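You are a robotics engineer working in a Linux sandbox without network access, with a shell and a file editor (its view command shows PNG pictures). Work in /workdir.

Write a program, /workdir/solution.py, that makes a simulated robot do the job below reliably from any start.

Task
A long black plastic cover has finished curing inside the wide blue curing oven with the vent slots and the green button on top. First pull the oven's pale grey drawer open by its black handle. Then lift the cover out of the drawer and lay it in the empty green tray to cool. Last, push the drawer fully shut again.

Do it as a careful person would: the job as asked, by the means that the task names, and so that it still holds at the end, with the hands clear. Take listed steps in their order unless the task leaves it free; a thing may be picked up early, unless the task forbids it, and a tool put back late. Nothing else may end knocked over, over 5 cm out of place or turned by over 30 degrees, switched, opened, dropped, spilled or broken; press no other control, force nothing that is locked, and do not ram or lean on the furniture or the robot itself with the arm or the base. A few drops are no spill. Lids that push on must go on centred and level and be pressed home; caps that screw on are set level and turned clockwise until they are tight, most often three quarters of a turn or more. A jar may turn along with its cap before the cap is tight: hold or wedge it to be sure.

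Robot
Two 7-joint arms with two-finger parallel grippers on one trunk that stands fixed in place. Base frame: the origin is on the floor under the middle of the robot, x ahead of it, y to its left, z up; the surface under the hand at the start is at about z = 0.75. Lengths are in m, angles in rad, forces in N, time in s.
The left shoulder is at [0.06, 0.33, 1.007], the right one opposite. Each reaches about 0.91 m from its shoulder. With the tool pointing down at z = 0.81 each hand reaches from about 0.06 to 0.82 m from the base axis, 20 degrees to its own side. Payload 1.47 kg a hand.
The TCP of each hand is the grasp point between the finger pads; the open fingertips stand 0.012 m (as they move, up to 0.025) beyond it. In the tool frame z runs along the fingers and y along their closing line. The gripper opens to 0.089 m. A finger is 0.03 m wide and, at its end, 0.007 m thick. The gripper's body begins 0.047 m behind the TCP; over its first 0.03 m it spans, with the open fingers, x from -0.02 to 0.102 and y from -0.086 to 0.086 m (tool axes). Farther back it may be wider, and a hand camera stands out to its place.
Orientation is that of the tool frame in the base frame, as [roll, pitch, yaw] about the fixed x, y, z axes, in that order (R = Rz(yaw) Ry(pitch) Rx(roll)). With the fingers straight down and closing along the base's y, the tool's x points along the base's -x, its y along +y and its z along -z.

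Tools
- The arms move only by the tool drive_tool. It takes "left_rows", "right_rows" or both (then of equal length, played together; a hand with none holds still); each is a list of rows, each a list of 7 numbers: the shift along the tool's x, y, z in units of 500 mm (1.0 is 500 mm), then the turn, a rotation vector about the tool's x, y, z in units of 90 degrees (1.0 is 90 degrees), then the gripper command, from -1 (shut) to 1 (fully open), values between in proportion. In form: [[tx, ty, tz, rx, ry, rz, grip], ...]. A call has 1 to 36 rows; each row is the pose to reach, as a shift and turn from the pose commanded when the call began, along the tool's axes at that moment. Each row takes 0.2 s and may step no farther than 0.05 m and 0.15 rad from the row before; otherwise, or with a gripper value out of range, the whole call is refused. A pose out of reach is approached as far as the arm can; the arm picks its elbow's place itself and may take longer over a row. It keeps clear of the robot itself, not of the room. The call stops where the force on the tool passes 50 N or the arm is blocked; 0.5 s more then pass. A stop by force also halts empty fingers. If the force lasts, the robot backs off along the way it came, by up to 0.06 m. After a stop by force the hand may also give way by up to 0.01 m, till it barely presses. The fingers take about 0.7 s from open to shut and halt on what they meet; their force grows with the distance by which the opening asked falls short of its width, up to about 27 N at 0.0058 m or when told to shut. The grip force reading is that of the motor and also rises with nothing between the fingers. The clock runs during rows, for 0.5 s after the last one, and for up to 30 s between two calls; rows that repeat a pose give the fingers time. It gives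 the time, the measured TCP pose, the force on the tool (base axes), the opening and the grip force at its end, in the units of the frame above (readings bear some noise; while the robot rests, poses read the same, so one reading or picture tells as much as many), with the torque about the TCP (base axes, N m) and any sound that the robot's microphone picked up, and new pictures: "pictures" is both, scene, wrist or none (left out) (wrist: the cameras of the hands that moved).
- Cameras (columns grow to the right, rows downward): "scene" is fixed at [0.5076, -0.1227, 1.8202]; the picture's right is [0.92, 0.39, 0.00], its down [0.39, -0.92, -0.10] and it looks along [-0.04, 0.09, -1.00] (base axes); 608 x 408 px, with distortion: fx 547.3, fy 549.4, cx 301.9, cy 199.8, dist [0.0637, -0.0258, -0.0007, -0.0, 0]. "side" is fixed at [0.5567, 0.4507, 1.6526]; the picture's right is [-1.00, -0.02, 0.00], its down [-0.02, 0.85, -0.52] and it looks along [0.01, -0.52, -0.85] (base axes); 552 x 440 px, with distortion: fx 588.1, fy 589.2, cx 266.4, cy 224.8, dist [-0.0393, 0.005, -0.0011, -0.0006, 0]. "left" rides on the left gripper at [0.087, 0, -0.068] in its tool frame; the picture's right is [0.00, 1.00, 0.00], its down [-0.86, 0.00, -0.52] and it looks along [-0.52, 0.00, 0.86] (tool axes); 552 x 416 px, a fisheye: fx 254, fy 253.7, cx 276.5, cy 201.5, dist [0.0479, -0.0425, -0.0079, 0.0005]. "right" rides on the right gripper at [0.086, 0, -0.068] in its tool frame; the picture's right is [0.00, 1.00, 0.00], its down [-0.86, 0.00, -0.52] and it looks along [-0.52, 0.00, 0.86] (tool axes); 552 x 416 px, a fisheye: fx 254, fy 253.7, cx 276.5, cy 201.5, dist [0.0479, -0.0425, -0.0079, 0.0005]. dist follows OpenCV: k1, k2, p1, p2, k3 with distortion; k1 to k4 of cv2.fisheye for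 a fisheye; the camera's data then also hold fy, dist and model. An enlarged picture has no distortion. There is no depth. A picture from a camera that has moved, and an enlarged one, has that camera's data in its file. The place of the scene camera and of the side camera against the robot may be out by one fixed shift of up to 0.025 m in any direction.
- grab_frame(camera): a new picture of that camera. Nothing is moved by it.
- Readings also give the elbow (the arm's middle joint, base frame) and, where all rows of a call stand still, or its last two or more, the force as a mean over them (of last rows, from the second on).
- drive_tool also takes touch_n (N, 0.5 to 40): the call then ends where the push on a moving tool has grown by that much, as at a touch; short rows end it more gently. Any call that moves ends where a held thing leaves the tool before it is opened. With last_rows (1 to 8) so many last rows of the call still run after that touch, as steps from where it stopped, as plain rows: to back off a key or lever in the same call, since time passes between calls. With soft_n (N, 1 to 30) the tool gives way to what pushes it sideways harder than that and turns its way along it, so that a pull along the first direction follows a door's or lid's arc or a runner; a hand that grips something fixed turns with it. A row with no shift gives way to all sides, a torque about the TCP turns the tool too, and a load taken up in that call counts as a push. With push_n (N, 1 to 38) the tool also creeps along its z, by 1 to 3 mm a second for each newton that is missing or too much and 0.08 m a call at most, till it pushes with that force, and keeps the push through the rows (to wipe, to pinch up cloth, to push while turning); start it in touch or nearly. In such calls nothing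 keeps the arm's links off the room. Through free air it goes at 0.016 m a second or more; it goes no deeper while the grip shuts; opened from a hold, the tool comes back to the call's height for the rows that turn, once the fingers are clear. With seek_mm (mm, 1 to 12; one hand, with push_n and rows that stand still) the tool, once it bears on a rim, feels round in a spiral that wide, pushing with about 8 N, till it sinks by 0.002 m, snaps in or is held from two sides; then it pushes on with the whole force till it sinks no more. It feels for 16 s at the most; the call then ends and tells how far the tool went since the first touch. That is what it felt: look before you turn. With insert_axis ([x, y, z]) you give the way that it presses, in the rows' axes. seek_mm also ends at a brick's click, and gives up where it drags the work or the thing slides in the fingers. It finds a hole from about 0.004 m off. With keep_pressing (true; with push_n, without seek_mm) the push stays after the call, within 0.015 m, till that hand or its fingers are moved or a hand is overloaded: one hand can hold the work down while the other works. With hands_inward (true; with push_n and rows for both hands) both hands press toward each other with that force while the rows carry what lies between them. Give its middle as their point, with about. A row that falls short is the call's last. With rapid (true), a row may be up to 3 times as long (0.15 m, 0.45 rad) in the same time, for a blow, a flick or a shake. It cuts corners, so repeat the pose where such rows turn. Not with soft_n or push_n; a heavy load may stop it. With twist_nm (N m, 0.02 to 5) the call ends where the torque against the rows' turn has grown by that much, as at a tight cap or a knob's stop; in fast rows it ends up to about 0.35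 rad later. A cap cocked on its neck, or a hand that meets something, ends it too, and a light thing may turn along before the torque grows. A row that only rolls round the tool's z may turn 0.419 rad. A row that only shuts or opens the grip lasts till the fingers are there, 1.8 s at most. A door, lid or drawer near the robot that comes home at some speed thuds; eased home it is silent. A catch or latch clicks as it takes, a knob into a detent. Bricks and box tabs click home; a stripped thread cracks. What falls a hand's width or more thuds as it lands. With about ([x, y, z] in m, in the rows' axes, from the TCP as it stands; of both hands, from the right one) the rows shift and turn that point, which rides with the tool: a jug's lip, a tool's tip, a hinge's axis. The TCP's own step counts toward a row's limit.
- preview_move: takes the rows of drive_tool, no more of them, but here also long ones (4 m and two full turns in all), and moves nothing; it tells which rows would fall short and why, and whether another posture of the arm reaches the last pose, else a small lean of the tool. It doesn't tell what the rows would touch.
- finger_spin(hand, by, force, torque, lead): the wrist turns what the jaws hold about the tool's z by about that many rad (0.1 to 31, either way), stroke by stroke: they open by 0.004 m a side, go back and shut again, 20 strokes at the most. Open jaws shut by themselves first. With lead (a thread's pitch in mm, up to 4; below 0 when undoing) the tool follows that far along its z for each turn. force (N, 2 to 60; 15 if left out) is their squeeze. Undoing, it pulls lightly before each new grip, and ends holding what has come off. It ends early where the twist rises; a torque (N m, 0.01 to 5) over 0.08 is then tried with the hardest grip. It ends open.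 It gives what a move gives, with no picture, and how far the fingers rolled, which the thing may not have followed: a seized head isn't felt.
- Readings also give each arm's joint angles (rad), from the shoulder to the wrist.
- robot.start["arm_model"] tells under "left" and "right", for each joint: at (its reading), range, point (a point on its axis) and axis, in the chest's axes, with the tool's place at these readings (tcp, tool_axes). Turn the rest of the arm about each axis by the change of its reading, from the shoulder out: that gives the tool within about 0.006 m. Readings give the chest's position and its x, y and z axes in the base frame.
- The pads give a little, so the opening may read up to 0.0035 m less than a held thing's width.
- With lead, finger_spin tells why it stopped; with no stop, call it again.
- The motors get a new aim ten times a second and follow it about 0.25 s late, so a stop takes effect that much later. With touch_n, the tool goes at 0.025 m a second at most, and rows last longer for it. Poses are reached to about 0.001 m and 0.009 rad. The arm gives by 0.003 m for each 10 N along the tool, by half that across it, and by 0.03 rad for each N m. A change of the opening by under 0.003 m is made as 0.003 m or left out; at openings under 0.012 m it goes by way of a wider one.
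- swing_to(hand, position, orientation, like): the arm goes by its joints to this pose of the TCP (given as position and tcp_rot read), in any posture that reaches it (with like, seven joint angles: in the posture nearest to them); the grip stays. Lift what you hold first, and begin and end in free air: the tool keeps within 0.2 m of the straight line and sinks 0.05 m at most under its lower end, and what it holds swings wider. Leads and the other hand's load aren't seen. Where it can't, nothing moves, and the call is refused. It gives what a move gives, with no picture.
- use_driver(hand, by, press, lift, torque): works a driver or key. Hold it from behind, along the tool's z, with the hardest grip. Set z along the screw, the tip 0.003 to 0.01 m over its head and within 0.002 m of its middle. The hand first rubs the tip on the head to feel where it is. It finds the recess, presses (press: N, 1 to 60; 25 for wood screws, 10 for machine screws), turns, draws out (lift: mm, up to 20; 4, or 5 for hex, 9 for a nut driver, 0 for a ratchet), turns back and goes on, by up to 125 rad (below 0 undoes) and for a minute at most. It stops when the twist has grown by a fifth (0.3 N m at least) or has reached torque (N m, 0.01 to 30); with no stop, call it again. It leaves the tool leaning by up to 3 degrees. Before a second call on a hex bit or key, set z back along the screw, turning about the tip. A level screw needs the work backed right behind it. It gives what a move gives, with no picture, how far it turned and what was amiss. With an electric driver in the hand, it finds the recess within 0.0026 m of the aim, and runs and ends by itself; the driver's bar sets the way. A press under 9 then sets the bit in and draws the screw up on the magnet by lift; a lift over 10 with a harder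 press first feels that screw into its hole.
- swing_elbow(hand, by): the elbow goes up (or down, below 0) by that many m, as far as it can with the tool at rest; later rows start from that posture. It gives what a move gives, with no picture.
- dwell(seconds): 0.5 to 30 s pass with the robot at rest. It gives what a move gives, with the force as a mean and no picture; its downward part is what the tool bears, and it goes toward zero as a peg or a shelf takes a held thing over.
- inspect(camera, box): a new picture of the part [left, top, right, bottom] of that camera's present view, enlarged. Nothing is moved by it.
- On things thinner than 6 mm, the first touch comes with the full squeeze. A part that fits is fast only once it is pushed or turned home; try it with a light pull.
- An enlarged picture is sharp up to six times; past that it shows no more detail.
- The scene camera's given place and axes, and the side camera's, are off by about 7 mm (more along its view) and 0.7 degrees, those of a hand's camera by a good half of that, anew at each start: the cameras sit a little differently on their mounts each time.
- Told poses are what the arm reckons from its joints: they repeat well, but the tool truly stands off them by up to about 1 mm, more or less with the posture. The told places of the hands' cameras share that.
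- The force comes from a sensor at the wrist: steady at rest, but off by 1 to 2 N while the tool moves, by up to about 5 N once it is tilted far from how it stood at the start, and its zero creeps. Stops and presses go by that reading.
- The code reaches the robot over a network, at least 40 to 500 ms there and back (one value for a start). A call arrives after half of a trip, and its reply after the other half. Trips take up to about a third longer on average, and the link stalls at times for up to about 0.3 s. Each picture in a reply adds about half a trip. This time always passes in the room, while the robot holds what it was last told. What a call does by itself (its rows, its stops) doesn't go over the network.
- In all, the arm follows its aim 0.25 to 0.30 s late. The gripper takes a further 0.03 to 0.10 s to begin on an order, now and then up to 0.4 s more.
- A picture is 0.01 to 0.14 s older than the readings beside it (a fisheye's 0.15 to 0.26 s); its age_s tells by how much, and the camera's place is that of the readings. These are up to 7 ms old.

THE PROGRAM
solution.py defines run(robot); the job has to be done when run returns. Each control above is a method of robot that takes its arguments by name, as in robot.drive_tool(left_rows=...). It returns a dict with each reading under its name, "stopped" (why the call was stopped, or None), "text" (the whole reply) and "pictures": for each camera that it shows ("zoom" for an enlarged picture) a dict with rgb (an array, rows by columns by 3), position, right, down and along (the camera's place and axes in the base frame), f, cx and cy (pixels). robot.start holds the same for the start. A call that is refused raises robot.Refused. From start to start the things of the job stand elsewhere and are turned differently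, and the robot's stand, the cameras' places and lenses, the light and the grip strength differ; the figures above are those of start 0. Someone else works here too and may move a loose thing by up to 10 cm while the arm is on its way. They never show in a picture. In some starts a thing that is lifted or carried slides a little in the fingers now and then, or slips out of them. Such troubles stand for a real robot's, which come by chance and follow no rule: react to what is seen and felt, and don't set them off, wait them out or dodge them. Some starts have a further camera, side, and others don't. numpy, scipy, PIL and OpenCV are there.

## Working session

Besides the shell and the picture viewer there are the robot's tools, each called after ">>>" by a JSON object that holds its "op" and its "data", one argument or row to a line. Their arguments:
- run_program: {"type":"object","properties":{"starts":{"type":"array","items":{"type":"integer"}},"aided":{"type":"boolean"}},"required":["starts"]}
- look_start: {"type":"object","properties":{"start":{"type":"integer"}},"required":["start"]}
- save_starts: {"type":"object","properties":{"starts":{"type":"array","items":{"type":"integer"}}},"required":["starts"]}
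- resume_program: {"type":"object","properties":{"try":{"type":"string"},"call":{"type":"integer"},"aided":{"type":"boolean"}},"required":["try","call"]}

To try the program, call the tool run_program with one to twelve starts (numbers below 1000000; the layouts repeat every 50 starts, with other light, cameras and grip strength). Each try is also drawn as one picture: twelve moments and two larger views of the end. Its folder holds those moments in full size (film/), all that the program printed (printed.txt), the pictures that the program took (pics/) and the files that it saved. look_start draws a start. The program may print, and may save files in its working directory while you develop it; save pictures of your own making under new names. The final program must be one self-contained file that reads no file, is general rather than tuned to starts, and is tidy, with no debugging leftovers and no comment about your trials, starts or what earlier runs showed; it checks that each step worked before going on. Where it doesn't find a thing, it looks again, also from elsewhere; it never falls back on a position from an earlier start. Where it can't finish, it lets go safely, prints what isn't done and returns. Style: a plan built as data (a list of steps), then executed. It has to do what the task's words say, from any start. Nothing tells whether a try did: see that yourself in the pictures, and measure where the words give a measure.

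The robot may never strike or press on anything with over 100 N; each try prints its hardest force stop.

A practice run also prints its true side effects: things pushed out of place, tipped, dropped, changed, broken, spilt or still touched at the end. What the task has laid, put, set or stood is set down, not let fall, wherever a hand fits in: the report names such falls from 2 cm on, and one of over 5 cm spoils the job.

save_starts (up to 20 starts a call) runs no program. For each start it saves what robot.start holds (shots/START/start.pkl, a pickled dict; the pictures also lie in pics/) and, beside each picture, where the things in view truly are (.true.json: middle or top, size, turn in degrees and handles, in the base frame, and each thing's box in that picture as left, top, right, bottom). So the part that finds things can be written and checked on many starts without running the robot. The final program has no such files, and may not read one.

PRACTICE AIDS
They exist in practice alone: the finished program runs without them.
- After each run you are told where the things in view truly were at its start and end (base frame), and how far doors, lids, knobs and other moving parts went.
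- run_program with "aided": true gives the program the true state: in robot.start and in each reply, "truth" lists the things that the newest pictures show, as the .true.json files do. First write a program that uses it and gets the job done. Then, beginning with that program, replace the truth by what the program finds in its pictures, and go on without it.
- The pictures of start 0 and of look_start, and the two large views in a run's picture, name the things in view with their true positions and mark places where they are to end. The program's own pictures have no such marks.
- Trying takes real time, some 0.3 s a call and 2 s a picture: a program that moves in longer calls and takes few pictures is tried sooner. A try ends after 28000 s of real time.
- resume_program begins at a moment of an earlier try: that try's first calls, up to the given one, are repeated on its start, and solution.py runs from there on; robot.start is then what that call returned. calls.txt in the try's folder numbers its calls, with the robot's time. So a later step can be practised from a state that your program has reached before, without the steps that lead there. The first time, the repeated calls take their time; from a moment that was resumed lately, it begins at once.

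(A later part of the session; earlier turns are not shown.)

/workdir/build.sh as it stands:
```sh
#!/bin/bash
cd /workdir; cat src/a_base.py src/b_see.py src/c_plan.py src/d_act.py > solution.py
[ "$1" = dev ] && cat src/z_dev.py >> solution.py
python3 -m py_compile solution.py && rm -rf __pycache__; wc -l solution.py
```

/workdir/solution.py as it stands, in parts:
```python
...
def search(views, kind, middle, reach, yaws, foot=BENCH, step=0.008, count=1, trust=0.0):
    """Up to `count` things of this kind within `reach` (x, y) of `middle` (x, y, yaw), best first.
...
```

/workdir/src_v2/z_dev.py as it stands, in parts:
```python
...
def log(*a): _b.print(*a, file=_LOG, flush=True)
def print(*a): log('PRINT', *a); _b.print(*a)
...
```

>>> {"op": "run_program", "data": {
  "starts": [435,485,535,221,226,229,206,222],
  "aided": true
}}

```text
start 435: the program ran to its end; ended at 423 s after 229 calls; force stops 0; side effects: none; picture: runs/035_start435/film.png
truly, at the start (base frame, m): curing box drawer middle [0.938, -0.02, 0.784], slid to 0.0 (shut 0.0, open 0.17); green pass tray top [0.502, 0.15, 0.754], turned 0.0 degrees; driver board middle [0.534, -0.14, 0.762], turned -88.0 degrees; green pass tray middle [0.502, 0.15, 0.765], turned 0.0 degrees; lamp head middle [0.712, -0.1, 0.778], turned -82.0 degrees; lamp head middle [0.722, -0.175, 0.778], turned -100.0 degrees; sponge middle [0.687, 0.005, 0.765]; board brush middle [0.692, 0.13, 0.767], turned -90.0 degrees; white-dot hub bearing middle [0.74, 0.315, 0.775], slid to 0.0 (shut 0.0, open 0.007); white-dot spindle hub middle [0.74, 0.315, 0.761], turned -90.0 degrees; alcohol pad middle [0.758, 0.1, 0.757], turned -90.0 degrees
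truly, at the end (base frame, m): curing box drawer middle [0.938, -0.02, 0.784], slid to -0.0 (shut 0.0, open 0.17); black yoke cover middle [0.501, 0.151, 0.765], turned -90.0 degrees; green pass tray top [0.502, 0.15, 0.754], turned 0.0 degrees; driver board middle [0.534, -0.14, 0.762], turned -88.0 degrees; lamp head middle [0.625, 0.545, 0.778], turned -84.0 degrees; lamp head middle [0.62, 0.615, 0.778], turned -84.0 degrees; lamp head middle [0.715, 0.535, 0.778], turned -87.0 degrees; red-dot hub bearing middle [0.74, 0.435, 0.775], slid to 0.0 (shut 0.0, open 0.007); lamp head middle [0.722, -0.176, 0.778], turned -100.0 degrees; motor lead middle [0.435, -0.588, 0.764]; yellow-dot hub bearing middle [0.745, 0.375, 0.775], slid to 0.0 (shut 0.0, open 0.007); red-dot spindle hub middle [0.74, 0.435, 0.761], turned -90.0 degrees; lamp head middle [0.71, 0.61, 0.778], turned -101.0 degrees; yellow-dot spindle hub middle [0.745, 0.375, 0.761], turned -90.0 degrees; white-dot hub bearing middle [0.74, 0.315, 0.775], slid to 0.0 (shut 0.0, open 0.007); white connector middle [0.345, -0.586, 0.753], turned 178.0 degrees
truly, parts that move: curing box drawer slides from 0 (shut) to 170 (open) mm: 0 at the start, 0 to 156.4 on the way, -0 at the end; white-dot hub bearing slides from 0 (shut) to 7 (open) mm: 0 at the start, 0 to 0 on the way, 0 at the end; curing box start button slides from 0 (shut) to 4 (open) mm: -0 at the start, -0 to -0 on the way, -0 at the end; press ram slides from 0 (shut) to 50 (open) mm: 0 at the start, 0 to 0 on the way, 0 at the end; yellow-dot hub bearing slides from 0 (shut) to 7 (open) mm: 0 at the start, 0 to 0 on the way, 0 at the end; red-dot hub bearing slides from 0 (shut) to 7 (open) mm: 0 at the start, 0 to 0 on the way, 0 at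 the end
put the pad back: the pad needs another grip for the rest of the way
put the pad back: stopped in row 2 (right hand): the held thing left the tool; the commanded pose is now the measured one

start 485: the program ran to its end; ended at 425 s after 260 calls; force stops 0; side effects: none; picture: runs/035_start485/film.png
truly, at the start (base frame, m): curing box drawer middle [0.938, -0.02, 0.784], slid to 0.0 (shut 0.0, open 0.17); green pass tray top [0.502, 0.15, 0.754], turned 0.0 degrees; green pass tray middle [0.502, 0.15, 0.765], turned 0.0 degrees; driver board middle [0.534, -0.14, 0.762], turned -88.0 degrees; board brush middle [0.692, 0.13, 0.767], turned -90.0 degrees; white-dot hub bearing middle [0.74, 0.315, 0.775], slid to 0.0 (shut 0.0, open 0.007); white-dot spindle hub middle [0.74, 0.315, 0.761], turned -90.0 degrees; sponge middle [0.687, 0.005, 0.765]; alcohol pad middle [0.758, 0.1, 0.757], turned -90.0 degrees; white spacer middle [0.778, 0.262, 0.768], turned -90.0 degrees; yellow-dot hub bearing middle [0.745, 0.375, 0.775], slid to 0.0 (shut 0.0, open 0.007); lamp head middle [0.712, -0.1, 0.778], turned -82.0 degrees; yellow-dot spindle hub middle [0.745, 0.375, 0.761], turned -90.0 degrees; lamp head middle [0.722, -0.175, 0.778], turned -100.0 degrees; white spacer middle [0.799, 0.299, 0.768], turned -90.0 degrees; white spacer middle [0.787, 0.341, 0.768], turned -90.0 degrees
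truly, at the end (base frame, m): curing box drawer middle [0.938, -0.02, 0.784], slid to -0.0 (shut 0.0, open 0.17); black yoke cover middle [0.502, 0.153, 0.765], turned -90.0 degrees; green pass tray top [0.502, 0.15, 0.754], turned 0.0 degrees; driver board middle [0.534, -0.14, 0.762], turned -88.0 degrees; motor lead middle [0.435, -0.588, 0.764]; lamp head middle [0.723, -0.175, 0.778], turned -99.0 degrees; yellow-dot hub bearing middle [0.745, 0.375, 0.775], slid to 0.0 (shut 0.0, open 0.007); yellow-dot spindle hub middle [0.745, 0.375, 0.761], turned -90.0 degrees; white-dot hub bearing middle [0.74, 0.315, 0.775], slid to 0.0 (shut 0.0, open 0.007); white connector middle [0.345, -0.586, 0.753], turned 178.0 degrees; lamp head middle [0.713, -0.099, 0.778], turned -82.0 degrees; white-dot spindle hub middle [0.74, 0.315, 0.761], turned -90.0 degrees; white spacer middle [0.783, 0.402, 0.768], turned -90.0 degrees; white spacer middle [0.797, 0.428, 0.768], turned -90.0 degrees; white spacer middle [0.787, 0.341, 0.768], turned -90.0 degrees; green pass tray middle [0.502, 0.15, 0.765], turned 0.0 degrees
truly, parts that move: curing box drawer slides from 0 (shut) to 170 (open) mm: 0 at the start, 0 to 154.6 on the way, -0 at the end; white-dot hub bearing slides from 0 (shut) to 7 (open) mm: 0 at the start, 0 to 0 on the way, 0 at the end; yellow-dot hub bearing slides from 0 (shut) to 7 (open) mm: 0 at the start, 0 to 0 on the way, 0 at the end; curing box start button slides from 0 (shut) to 4 (open) mm: -0 at the start, -0 to -0 on the way, -0 at the end; red-dot hub bearing slides from 0 (shut) to 7 (open) mm: 0 at the start, 0 to 0 on the way, 0 at the end; press ram slides from 0 (shut) to 50 (open) mm: 0 at the start, 0 to 0 on the way, 0 at the end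; press lever turns from 0 (shut) to 110 (open) degrees: -0 at the start, -0 to -0 on the way, -0 at the end
lay the cover in the green tray: stopped in row 7 (right hand): the held thing left the tool; the commanded pose is now the measured one
put the lamp head back: stopped in row 5 (right hand): the held thing left the tool; the commanded pose is now the measured one
put the pad back: the pad needs another grip for the rest of the way
put the pad back: the pad needs another grip for the rest of the way

start 535: the program ran to its end; ended at 507 s after 248 calls; force stops 0; side effects: none; picture: runs/035_start535/film.png
truly, at the start (base frame, m): curing box drawer middle [0.938, -0.02, 0.784], slid to 0.0 (shut 0.0, open 0.17); black yoke cover middle [0.954, 0.033, 0.78], turned -89.0 degrees; green pass tray top [0.502, 0.15, 0.754], turned 0.0 degrees; white-dot hub bearing middle [0.74, 0.315, 0.775], slid to 0.0 (shut 0.0, open 0.007); yellow-dot hub bearing middle [0.745, 0.375, 0.775], slid to 0.0 (shut 0.0, open 0.007); white-dot spindle hub middle [0.74, 0.315, 0.761], turned -90.0 degrees; yellow-dot spindle hub middle [0.745, 0.375, 0.761], turned -90.0 degrees; red-dot hub bearing middle [0.74, 0.435, 0.775], slid to 0.0 (shut 0.0, open 0.007); green pass tray middle [0.502, 0.15, 0.765], turned 0.0 degrees; white spacer middle [0.778, 0.262, 0.768], turned -90.0 degrees; red-dot spindle hub middle [0.74, 0.435, 0.761], turned -90.0 degrees; white spacer middle [0.787, 0.341, 0.768], turned -90.0 degrees; board brush middle [0.692, 0.13, 0.767], turned -90.0 degrees; white spacer middle [0.799, 0.299, 0.768], turned -90.0 degrees; white spacer middle [0.783, 0.402, 0.768], turned -90.0 degrees; press ram middle [0.9, 0.33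, 0.915], slid to 0.0 (shut 0.0, open 0.05)
truly, at the end (base frame, m): curing box drawer middle [0.938, -0.02, 0.784], slid to -0.0 (shut 0.0, open 0.17); black yoke cover middle [0.501, 0.154, 0.765], turned -90.0 degrees; green pass tray top [0.502, 0.15, 0.754], turned 0.0 degrees; driver board middle [0.534, -0.14, 0.762], turned -88.0 degrees; lamp head middle [0.625, 0.545, 0.778], turned -84.0 degrees; lamp head middle [0.62, 0.615, 0.778], turned -84.0 degrees; lamp head middle [0.715, 0.535, 0.778], turned -87.0 degrees; red-dot hub bearing middle [0.74, 0.435, 0.775], slid to 0.0 (shut 0.0, open 0.007); motor lead middle [0.435, -0.588, 0.764]; lamp head middle [0.723, -0.175, 0.778], turned -100.0 degrees; yellow-dot hub bearing middle [0.745, 0.375, 0.775], slid to 0.0 (shut 0.0, open 0.007); red-dot spindle hub middle [0.74, 0.435, 0.761], turned -90.0 degrees; lamp head middle [0.71, 0.61, 0.778], turned -101.0 degrees; yellow-dot spindle hub middle [0.745, 0.375, 0.761], turned -90.0 degrees; white-dot hub bearing middle [0.74, 0.315, 0.775], slid to 0.0 (shut 0.0, open 0.007); white connector middle [0.345, -0.586, 0.753], turned 178.0 degrees
truly, parts that move: curing box drawer slides from 0 (shut) to 170 (open) mm: 0 at the start, 0 to 154.7 on the way, -0 at the end; white-dot hub bearing slides from 0 (shut) to 7 (open) mm: 0 at the start, 0 to 0 on the way, 0 at the end; yellow-dot hub bearing slides from 0 (shut) to 7 (open) mm: 0 at the start, 0 to 0 on the way, 0 at the end; red-dot hub bearing slides from 0 (shut) to 7 (open) mm: 0 at the start, 0 to 0 on the way, 0 at the end; press ram slides from 0 (shut) to 50 (open) mm: 0 at the start, 0 to 0 on the way, 0 at the end; curing box start button slides from 0 (shut) to 4 (open) mm: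 -0 at the start, -0 to -0 on the way, -0 at the end
lay the cover in the green tray: stopped in row 6 (right hand): the held thing left the tool; the commanded pose is now the measured one
put the pad back: the pad needs another grip for the rest of the way
put the pad back: the pad needs another grip for the rest of the way

start 221: the program ran to its end; ended at 337 s after 192 calls; force stops 0; side effects: none; picture: runs/035_start221/film.png
truly, at the start (base frame, m): curing box drawer middle [0.838, -0.02, 0.784], slid to 0.0 (shut 0.0, open 0.17); black yoke cover middle [0.927, -0.062, 0.78], turned -98.0 degrees; green pass tray top [0.405, 0.15, 0.754], turned 0.0 degrees; driver board middle [0.437, -0.14, 0.762], turned -88.0 degrees; green pass tray middle [0.405, 0.15, 0.765], turned 0.0 degrees; board brush middle [0.595, 0.13, 0.767], turned -90.0 degrees; lamp head middle [0.625, -0.175, 0.778], turned -100.0 degrees; lamp head middle [0.615, -0.1, 0.778], turned -82.0 degrees; white-dot hub bearing middle [0.64, 0.315, 0.775], slid to 0.0 (shut 0.0, open 0.007); sponge middle [0.59, 0.005, 0.765]; white-dot spindle hub middle [0.64, 0.315, 0.761], turned -90.0 degrees; white spacer middle [0.678, 0.262, 0.768], turned -90.0 degrees; alcohol pad middle [0.661, 0.1, 0.757], turned -90.0 degrees; yellow-dot hub bearing middle [0.645, 0.375, 0.775], slid to 0.0 (shut 0.0, open 0.007); yellow-dot spindle hub middle [0.645, 0.375, 0.761], turned -90.0 degrees; white spacer middle [0.699, 0.299, 0.768], turned -90.0 degrees
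truly, at the end (base frame, m): curing box drawer middle [0.838, -0.02, 0.784], slid to -0.0 (shut 0.0, open 0.17); black yoke cover middle [0.402, 0.152, 0.765], turned -91.0 degrees; green pass tray top [0.405, 0.15, 0.754], turned 0.0 degrees; driver board middle [0.437, -0.14, 0.762], turned -88.0 degrees; lamp head middle [0.625, -0.173, 0.778], turned -100.0 degrees; lamp head middle [0.525, 0.545, 0.778], turned -84.0 degrees; lamp head middle [0.52, 0.615, 0.778], turned -84.0 degrees; lamp head middle [0.615, -0.099, 0.778], turned -82.0 degrees; lamp head middle [0.615, 0.535, 0.778], turned -87.0 degrees; red-dot hub bearing middle [0.64, 0.435, 0.775], slid to 0.0 (shut 0.0, open 0.007); yellow-dot hub bearing middle [0.645, 0.375, 0.775], slid to 0.0 (shut 0.0, open 0.007); lamp head middle [0.61, 0.61, 0.778], turned -101.0 degrees; red-dot spindle hub middle [0.64, 0.435, 0.761], turned -90.0 degrees; motor lead middle [0.335, -0.588, 0.764]; yellow-dot spindle hub middle [0.645, 0.375, 0.761], turned -90.0 degrees; white-dot hub bearing middle [0.64, 0.315, 0.775], slid to 0.0 (shut 0.0, open 0.007)
truly, parts that move: curing box drawer slides from 0 (shut) to 170 (open) mm: 0 at the start, 0 to 153.9 on the way, -0 at the end; white-dot hub bearing slides from 0 (shut) to 7 (open) mm: 0 at the start, 0 to 0 on the way, 0 at the end; yellow-dot hub bearing slides from 0 (shut) to 7 (open) mm: 0 at the start, 0 to 0 on the way, 0 at the end; red-dot hub bearing slides from 0 (shut) to 7 (open) mm: 0 at the start, 0 to 0 on the way, 0 at the end; curing box start button slides from 0 (shut) to 4 (open) mm: -0 at the start, -0 to -0 on the way, -0 at the end; press ram slides from 0 (shut) to 50 (open) mm: 0 at the start, 0 to 0 on the way, 0 at the end

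start 226: the program ran to its end; ended at 350 s after 192 calls; force stops 0; side effects: none; picture: runs/035_start226/film.png
truly, at the start (base frame, m): curing box drawer middle [0.888, -0.07, 0.784], slid to 0.0 (shut 0.0, open 0.17); black yoke cover middle [0.94, -0.124, 0.78], turned 123.0 degrees; green pass tray top [0.451, 0.1, 0.754], turned 0.0 degrees; green pass tray middle [0.451, 0.1, 0.765], turned 0.0 degrees; driver board middle [0.483, -0.19, 0.762], turned -88.0 degrees; lamp head middle [0.671, -0.225, 0.778], turned -100.0 degrees; board brush middle [0.641, 0.08, 0.767], turned -90.0 degrees; lamp head middle [0.661, -0.15, 0.778], turned -82.0 degrees; sponge middle [0.636, -0.045, 0.765]; white-dot hub bearing middle [0.69, 0.265, 0.775], slid to 0.0 (shut 0.0, open 0.007); white-dot spindle hub middle [0.69, 0.265, 0.761], turned -90.0 degrees; alcohol pad middle [0.707, 0.05, 0.757], turned -90.0 degrees; white spacer middle [0.728, 0.212, 0.768], turned -90.0 degrees; yellow-dot hub bearing middle [0.695, 0.325, 0.775], slid to 0.0 (shut 0.0, open 0.007); yellow-dot spindle hub middle [0.695, 0.325, 0.761], turned -90.0 degrees; white spacer middle [0.749, 0.249, 0.768], turned -90.0 degrees
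truly, at the end (base frame, m): curing box drawer middle [0.888, -0.07, 0.784], slid to -0.0 (shut 0.0, open 0.17); black yoke cover middle [0.456, 0.104, 0.765], turned 90.0 degrees; green pass tray top [0.451, 0.1, 0.754], turned 0.0 degrees; driver board middle [0.483, -0.19, 0.762], turned -88.0 degrees; lamp head middle [0.575, 0.495, 0.778], turned -84.0 degrees; lamp head middle [0.671, -0.225, 0.778], turned -100.0 degrees; lamp head middle [0.57, 0.565, 0.778], turned -84.0 degrees; lamp head middle [0.661, -0.151, 0.778], turned -82.0 degrees; lamp head middle [0.665, 0.485, 0.778], turned -87.0 degrees; red-dot hub bearing middle [0.69, 0.385, 0.775], slid to 0.0 (shut 0.0, open 0.007); yellow-dot hub bearing middle [0.695, 0.325, 0.775], slid to 0.0 (shut 0.0, open 0.007); lamp head middle [0.66, 0.56, 0.778], turned -101.0 degrees; red-dot spindle hub middle [0.69, 0.385, 0.761], turned -90.0 degrees; yellow-dot spindle hub middle [0.695, 0.325, 0.761], turned -90.0 degrees; white-dot hub bearing middle [0.69, 0.265, 0.775], slid to 0.0 (shut 0.0, open 0.007); sponge middle [0.636, -0.045, 0.765]
truly, parts that move: curing box drawer slides from 0 (shut) to 170 (open) mm: 0 at the start, 0 to 156 on the way, -0 at the end; white-dot hub bearing slides from 0 (shut) to 7 (open) mm: 0 at the start, 0 to 0 on the way, 0 at the end; yellow-dot hub bearing slides from 0 (shut) to 7 (open) mm: 0 at the start, 0 to 0 on the way, 0 at the end; motor pinion turns from 0 (shut) to 360 (open) degrees: -0 at the start, -0 to -0 on the way, -0 at the end; curing box start button slides from 0 (shut) to 4 (open) mm: -0 at the start, -0 to -0 on the way, -0 at the end; press ram slides from 0 (shut) to 50 (open) mm: 0 at the start, 0 to 0 on the way, 0 at the end; red-dot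 hub bearing slides from 0 (shut) to 7 (open) mm: 0 at the start, 0 to 0 on the way, 0 at the end

start 229: the program ran to its end; ended at 377 s after 212 calls; force stops 0; side effects: none; picture: runs/035_start229/film.png
truly, at the start (base frame, m): curing box drawer middle [0.838, -0.07, 0.784], slid to 0.0 (shut 0.0, open 0.17); black yoke cover middle [0.874, -0.036, 0.78], turned -82.0 degrees; green pass tray top [0.404, 0.1, 0.754], turned 0.0 degrees; green pass tray middle [0.404, 0.1, 0.765], turned 0.0 degrees; board brush middle [0.594, 0.08, 0.767], turned -90.0 degrees; driver board middle [0.436, -0.19, 0.762], turned -88.0 degrees; sponge middle [0.589, -0.045, 0.765]; white-dot hub bearing middle [0.64, 0.265, 0.775], slid to 0.0 (shut 0.0, open 0.007); alcohol pad middle [0.66, 0.05, 0.757], turned -90.0 degrees; lamp head middle [0.614, -0.15, 0.778], turned -82.0 degrees; white-dot spindle hub middle [0.64, 0.265, 0.761], turned -90.0 degrees; white spacer middle [0.678, 0.212, 0.768], turned -90.0 degrees; lamp head middle [0.624, -0.225, 0.778], turned -100.0 degrees; yellow-dot hub bearing middle [0.645, 0.325, 0.775], slid to 0.0 (shut 0.0, open 0.007); white spacer middle [0.699, 0.249, 0.768], turned -90.0 degrees; yellow-dot spindle hub middle [0.645, 0.325, 0.761], turned -90.0 degrees
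truly, at the end (base frame, m): curing box drawer middle [0.838, -0.07, 0.784], slid to -0.0 (shut 0.0, open 0.17); black yoke cover middle [0.403, 0.098, 0.765], turned -90.0 degrees; green pass tray top [0.404, 0.1, 0.754], turned 0.0 degrees; driver board middle [0.436, -0.19, 0.762], turned -88.0 degrees; lamp head middle [0.624, -0.225, 0.778], turned -100.0 degrees; lamp head middle [0.614, -0.148, 0.778], turned -82.0 degrees; lamp head middle [0.525, 0.495, 0.778], turned -84.0 degrees; lamp head middle [0.52, 0.565, 0.778], turned -84.0 degrees; lamp head middle [0.615, 0.485, 0.778], turned -87.0 degrees; red-dot hub bearing middle [0.64, 0.385, 0.775], slid to 0.0 (shut 0.0, open 0.007); sponge middle [0.589, -0.045, 0.765]; yellow-dot hub bearing middle [0.645, 0.325, 0.775], slid to 0.0 (shut 0.0, open 0.007); red-dot spindle hub middle [0.64, 0.385, 0.761], turned -90.0 degrees; lamp head middle [0.61, 0.56, 0.778], turned -101.0 degrees; yellow-dot spindle hub middle [0.645, 0.325, 0.761], turned -90.0 degrees; white-dot hub bearing middle [0.64, 0.265, 0.775], slid to 0.0 (shut 0.0, open 0.007)
truly, parts that move: curing box drawer slides from 0 (shut) to 170 (open) mm: 0 at the start, 0 to 156.7 on the way, -0 at the end; white-dot hub bearing slides from 0 (shut) to 7 (open) mm: 0 at the start, 0 to 0 on the way, 0 at the end; yellow-dot hub bearing slides from 0 (shut) to 7 (open) mm: 0 at the start, 0 to 0 on the way, 0 at the end; motor pinion turns from 0 (shut) to 360 (open) degrees: -0 at the start, -0 to -0 on the way, -0 at the end; red-dot hub bearing slides from 0 (shut) to 7 (open) mm: 0 at the start, 0 to 0 on the way, 0 at the end; curing box start button slides from 0 (shut) to 4 (open) mm: -0 at the start, -0 to -0 on the way, -0 at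 the end; press ram slides from 0 (shut) to 50 (open) mm: 0 at the start, 0 to 0 on the way, 0 at the end
put the pad back: stopped in row 1 (right hand): the held thing left the tool; the commanded pose is now the measured one

start 206: the program ran to its end; ended at 374 s after 191 calls; force stops 0; side effects: none; picture: runs/035_start206/film.png
truly, at the start (base frame, m): curing box drawer middle [0.888, -0.12, 0.784], slid to 0.0 (shut 0.0, open 0.17); black yoke cover middle [0.922, -0.096, 0.78], turned -93.0 degrees; green pass tray top [0.447, 0.05, 0.754], turned 0.0 degrees; green pass tray middle [0.447, 0.05, 0.765], turned 0.0 degrees; driver board middle [0.479, -0.24, 0.762], turned -88.0 degrees; board brush middle [0.637, 0.03, 0.767], turned -90.0 degrees; lamp head middle [0.657, -0.2, 0.778], turned -82.0 degrees; lamp head middle [0.667, -0.275, 0.778], turned -100.0 degrees; white-dot hub bearing middle [0.69, 0.215, 0.775], slid to 0.0 (shut 0.0, open 0.007); white-dot spindle hub middle [0.69, 0.215, 0.761], turned -90.0 degrees; sponge middle [0.632, -0.095, 0.765]; yellow-dot hub bearing middle [0.695, 0.275, 0.775], slid to 0.0 (shut 0.0, open 0.007); white spacer middle [0.728, 0.162, 0.768], turned -90.0 degrees; yellow-dot spindle hub middle [0.695, 0.275, 0.761], turned -90.0 degrees; alcohol pad middle [0.703, 0.0, 0.757], turned -90.0 degrees; red-dot hub bearing middle [0.69, 0.335, 0.775], slid to 0.0 (shut 0.0, open 0.007)
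truly, at the end (base frame, m): curing box drawer middle [0.888, -0.12, 0.784], slid to -0.0 (shut 0.0, open 0.17); black yoke cover middle [0.448, 0.056, 0.765], turned -90.0 degrees; green pass tray top [0.447, 0.05, 0.754], turned 0.0 degrees; driver board middle [0.479, -0.24, 0.762], turned -88.0 degrees; lamp head middle [0.668, -0.274, 0.778], turned -100.0 degrees; lamp head middle [0.575, 0.445, 0.778], turned -84.0 degrees; lamp head middle [0.658, -0.199, 0.778], turned -82.0 degrees; lamp head middle [0.57, 0.515, 0.778], turned -84.0 degrees; sponge middle [0.632, -0.095, 0.765]; lamp head middle [0.665, 0.435, 0.778], turned -87.0 degrees; red-dot hub bearing middle [0.69, 0.335, 0.775], slid to 0.0 (shut 0.0, open 0.007); yellow-dot hub bearing middle [0.695, 0.275, 0.775], slid to 0.0 (shut 0.0, open 0.007); red-dot spindle hub middle [0.69, 0.335, 0.761], turned -90.0 degrees; lamp head middle [0.66, 0.51, 0.778], turned -101.0 degrees; yellow-dot spindle hub middle [0.695, 0.275, 0.761], turned -90.0 degrees; white-dot hub bearing middle [0.69, 0.215, 0.775], slid to 0.0 (shut 0.0, open 0.007)
truly, parts that move: curing box drawer slides from 0 (shut) to 170 (open) mm: 0 at the start, 0 to 164.3 on the way, -0 at the end; white-dot hub bearing slides from 0 (shut) to 7 (open) mm: 0 at the start, 0 to 0 on the way, 0 at the end; yellow-dot hub bearing slides from 0 (shut) to 7 (open) mm: 0 at the start, 0 to 0 on the way, 0 at the end; red-dot hub bearing slides from 0 (shut) to 7 (open) mm: 0 at the start, 0 to 0 on the way, 0 at the end; motor pinion turns from 0 (shut) to 360 (open) degrees: -0 at the start, -0 to -0 on the way, -0 at the end; curing box start button slides from 0 (shut) to 4 (open) mm: -0 at the start, -0 to -0 on the way, -0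 at the end; press ram slides from 0 (shut) to 50 (open) mm: 0 at the start, 0 to 0 on the way, 0 at the end

start 222: the program ran to its end; ended at 340 s after 186 calls; force stops 0; side effects: none; picture: runs/035_start222/film.png
truly, at the start (base frame, m): curing box drawer middle [0.938, -0.12, 0.784], slid to 0.0 (shut 0.0, open 0.17); black yoke cover middle [0.988, -0.134, 0.78], turned -116.0 degrees; green pass tray top [0.479, 0.05, 0.754], turned 0.0 degrees; green pass tray middle [0.479, 0.05, 0.765], turned 0.0 degrees; board brush middle [0.669, 0.03, 0.767], turned -90.0 degrees; driver board middle [0.511, -0.24, 0.762], turned -88.0 degrees; white-dot hub bearing middle [0.74, 0.215, 0.775], slid to 0.0 (shut 0.0, open 0.007); white-dot spindle hub middle [0.74, 0.215, 0.761], turned -90.0 degrees; sponge middle [0.664, -0.095, 0.765]; yellow-dot hub bearing middle [0.745, 0.275, 0.775], slid to 0.0 (shut 0.0, open 0.007); alcohol pad middle [0.735, 0.0, 0.757], turned -90.0 degrees; yellow-dot spindle hub middle [0.745, 0.275, 0.761], turned -90.0 degrees; white spacer middle [0.778, 0.162, 0.768], turned -90.0 degrees; lamp head middle [0.625, 0.445, 0.778], turned -84.0 degrees; red-dot hub bearing middle [0.74, 0.335, 0.775], slid to 0.0 (shut 0.0, open 0.007); white spacer middle [0.787, 0.241, 0.768], turned -90.0 degrees
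truly, at the end (base frame, m): curing box drawer middle [0.938, -0.12, 0.784], slid to -0.0 (shut 0.0, open 0.17); black yoke cover middle [0.48, 0.05, 0.765], turned -90.0 degrees; green pass tray top [0.479, 0.05, 0.754], turned 0.0 degrees; driver board middle [0.511, -0.24, 0.762], turned -88.0 degrees; lamp head middle [0.625, 0.445, 0.778], turned -84.0 degrees; lamp head middle [0.7, -0.276, 0.778], turned -100.0 degrees; lamp head middle [0.69, -0.2, 0.778], turned -82.0 degrees; lamp head middle [0.62, 0.515, 0.778], turned -84.0 degrees; lamp head middle [0.715, 0.435, 0.778], turned -87.0 degrees; sponge middle [0.664, -0.095, 0.765]; red-dot hub bearing middle [0.74, 0.335, 0.775], slid to 0.0 (shut 0.0, open 0.007); yellow-dot hub bearing middle [0.745, 0.275, 0.775], slid to 0.0 (shut 0.0, open 0.007); red-dot spindle hub middle [0.74, 0.335, 0.761], turned -90.0 degrees; yellow-dot spindle hub middle [0.745, 0.275, 0.761], turned -90.0 degrees; white-dot hub bearing middle [0.74, 0.215, 0.775], slid to 0.0 (shut 0.0, open 0.007); white-dot spindle hub middle [0.74, 0.215, 0.761], turned -90.0 degrees
truly, parts that move: curing box drawer slides from 0 (shut) to 170 (open) mm: 0 at the start, 0 to 154.7 on the way, -0 at the end; white-dot hub bearing slides from 0 (shut) to 7 (open) mm: 0 at the start, 0 to 0 on the way, 0 at the end; yellow-dot hub bearing slides from 0 (shut) to 7 (open) mm: 0 at the start, 0 to 0 on the way, 0 at the end; red-dot hub bearing slides from 0 (shut) to 7 (open) mm: 0 at the start, 0 to 0 on the way, 0 at the end; motor pinion turns from 0 (shut) to 360 (open) degrees: -0 at the start, -0 to -0 on the way, -0 at the end; curing box start button slides from 0 (shut) to 4 (open) mm: -0 at the start, -0 to -0 on the way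, -0 at the end; press ram slides from 0 (shut) to 50 (open) mm: 0 at the start, 0 to 0 on the way, 0 at the end
```

```bash
cd /workdir && rm -rf src_v2 && cp -r src src_v2 && ./build.sh && cp solution.py dev/final_v2.py && python3 -m pyflakes solution.py 2>&1 | head; awk 'length>130' solution.py | wc -l; grep -n -i -E "trial|start [0-9]|truth|debug|log\(|open\(" solution.py | head
python3 - <<'E'
import glob,re
import numpy as np
for d in sorted(glob.glob('/workdir/runs/035_*')):
    L=open(d+'/log.txt').read().split('\n'); F=[];Q=[]
    for l in L:
        m=re.search(r' F (\[[^\]]*\]) w \S+ q (\[[^\]]*\])',l)
        if m and 'survey [' not in l: F.append((np.linalg.norm(eval(m.group(1))),l.split()[2])); Q.append(eval(m.group(2))[3])
    print(d[-12:],'maxF %.1f %s'%max(F),'min elbow',min(Q),'reach msgs',sum('out of reach' in l for l in L),'thuds',sum('thud' in l for l in L),'swings',sum('SWING' in l for l in L))
E
```

```text
1224 solution.py
python3.13: No module named pyflakes
1
218:        red, green, blue = np.moveaxis(np.log(rgb * (plain.mean() / plain.mean(0)) + 12), 2, 0)
219:        self.cues = {"tone": np.log(grey + 12), "green": 2 * (green - np.maximum(red, blue)),
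035_start206 maxF 5.0 set_aside/take/move min elbow 0.635 reach msgs 0 thuds 0 swings 2
035_start221 maxF 3.7 open_drawer min elbow 0.656 reach msgs 0 thuds 0 swings 2
035_start222 maxF 4.4 move_cover/take/move min elbow 0.679 reach msgs 0 thuds 0 swings 0
035_start226 maxF 2.6 put_back/take/move min elbow 0.611 reach msgs 0 thuds 0 swings 2
035_start229 maxF 3.1 open_drawer/feel min elbow 0.752 reach msgs 0 thuds 0 swings 2
035_start435 maxF 5.0 set_aside/take/move min elbow 0.63 reach msgs 0 thuds 0 swings 1
035_start485 maxF 6.1 put_back/take/move min elbow 0.586 reach msgs 0 thuds 0 swings 0
035_start535 maxF 3.6 put_back/take/move min elbow 0.644 reach msgs 0 thuds 0 swings 1
```

```bash
cd /workdir && awk 'length>130' solution.py && ./build.sh dev
```

```text
    + [straight("tone", (PLATE_FRONT, s * PLATE_HALF, 0.018), (PLATE_FRONT, s * PLATE_HALF, 0.076), 7, -s * Y, -X) for s in (-1, 1)])
1281 solution.py
```

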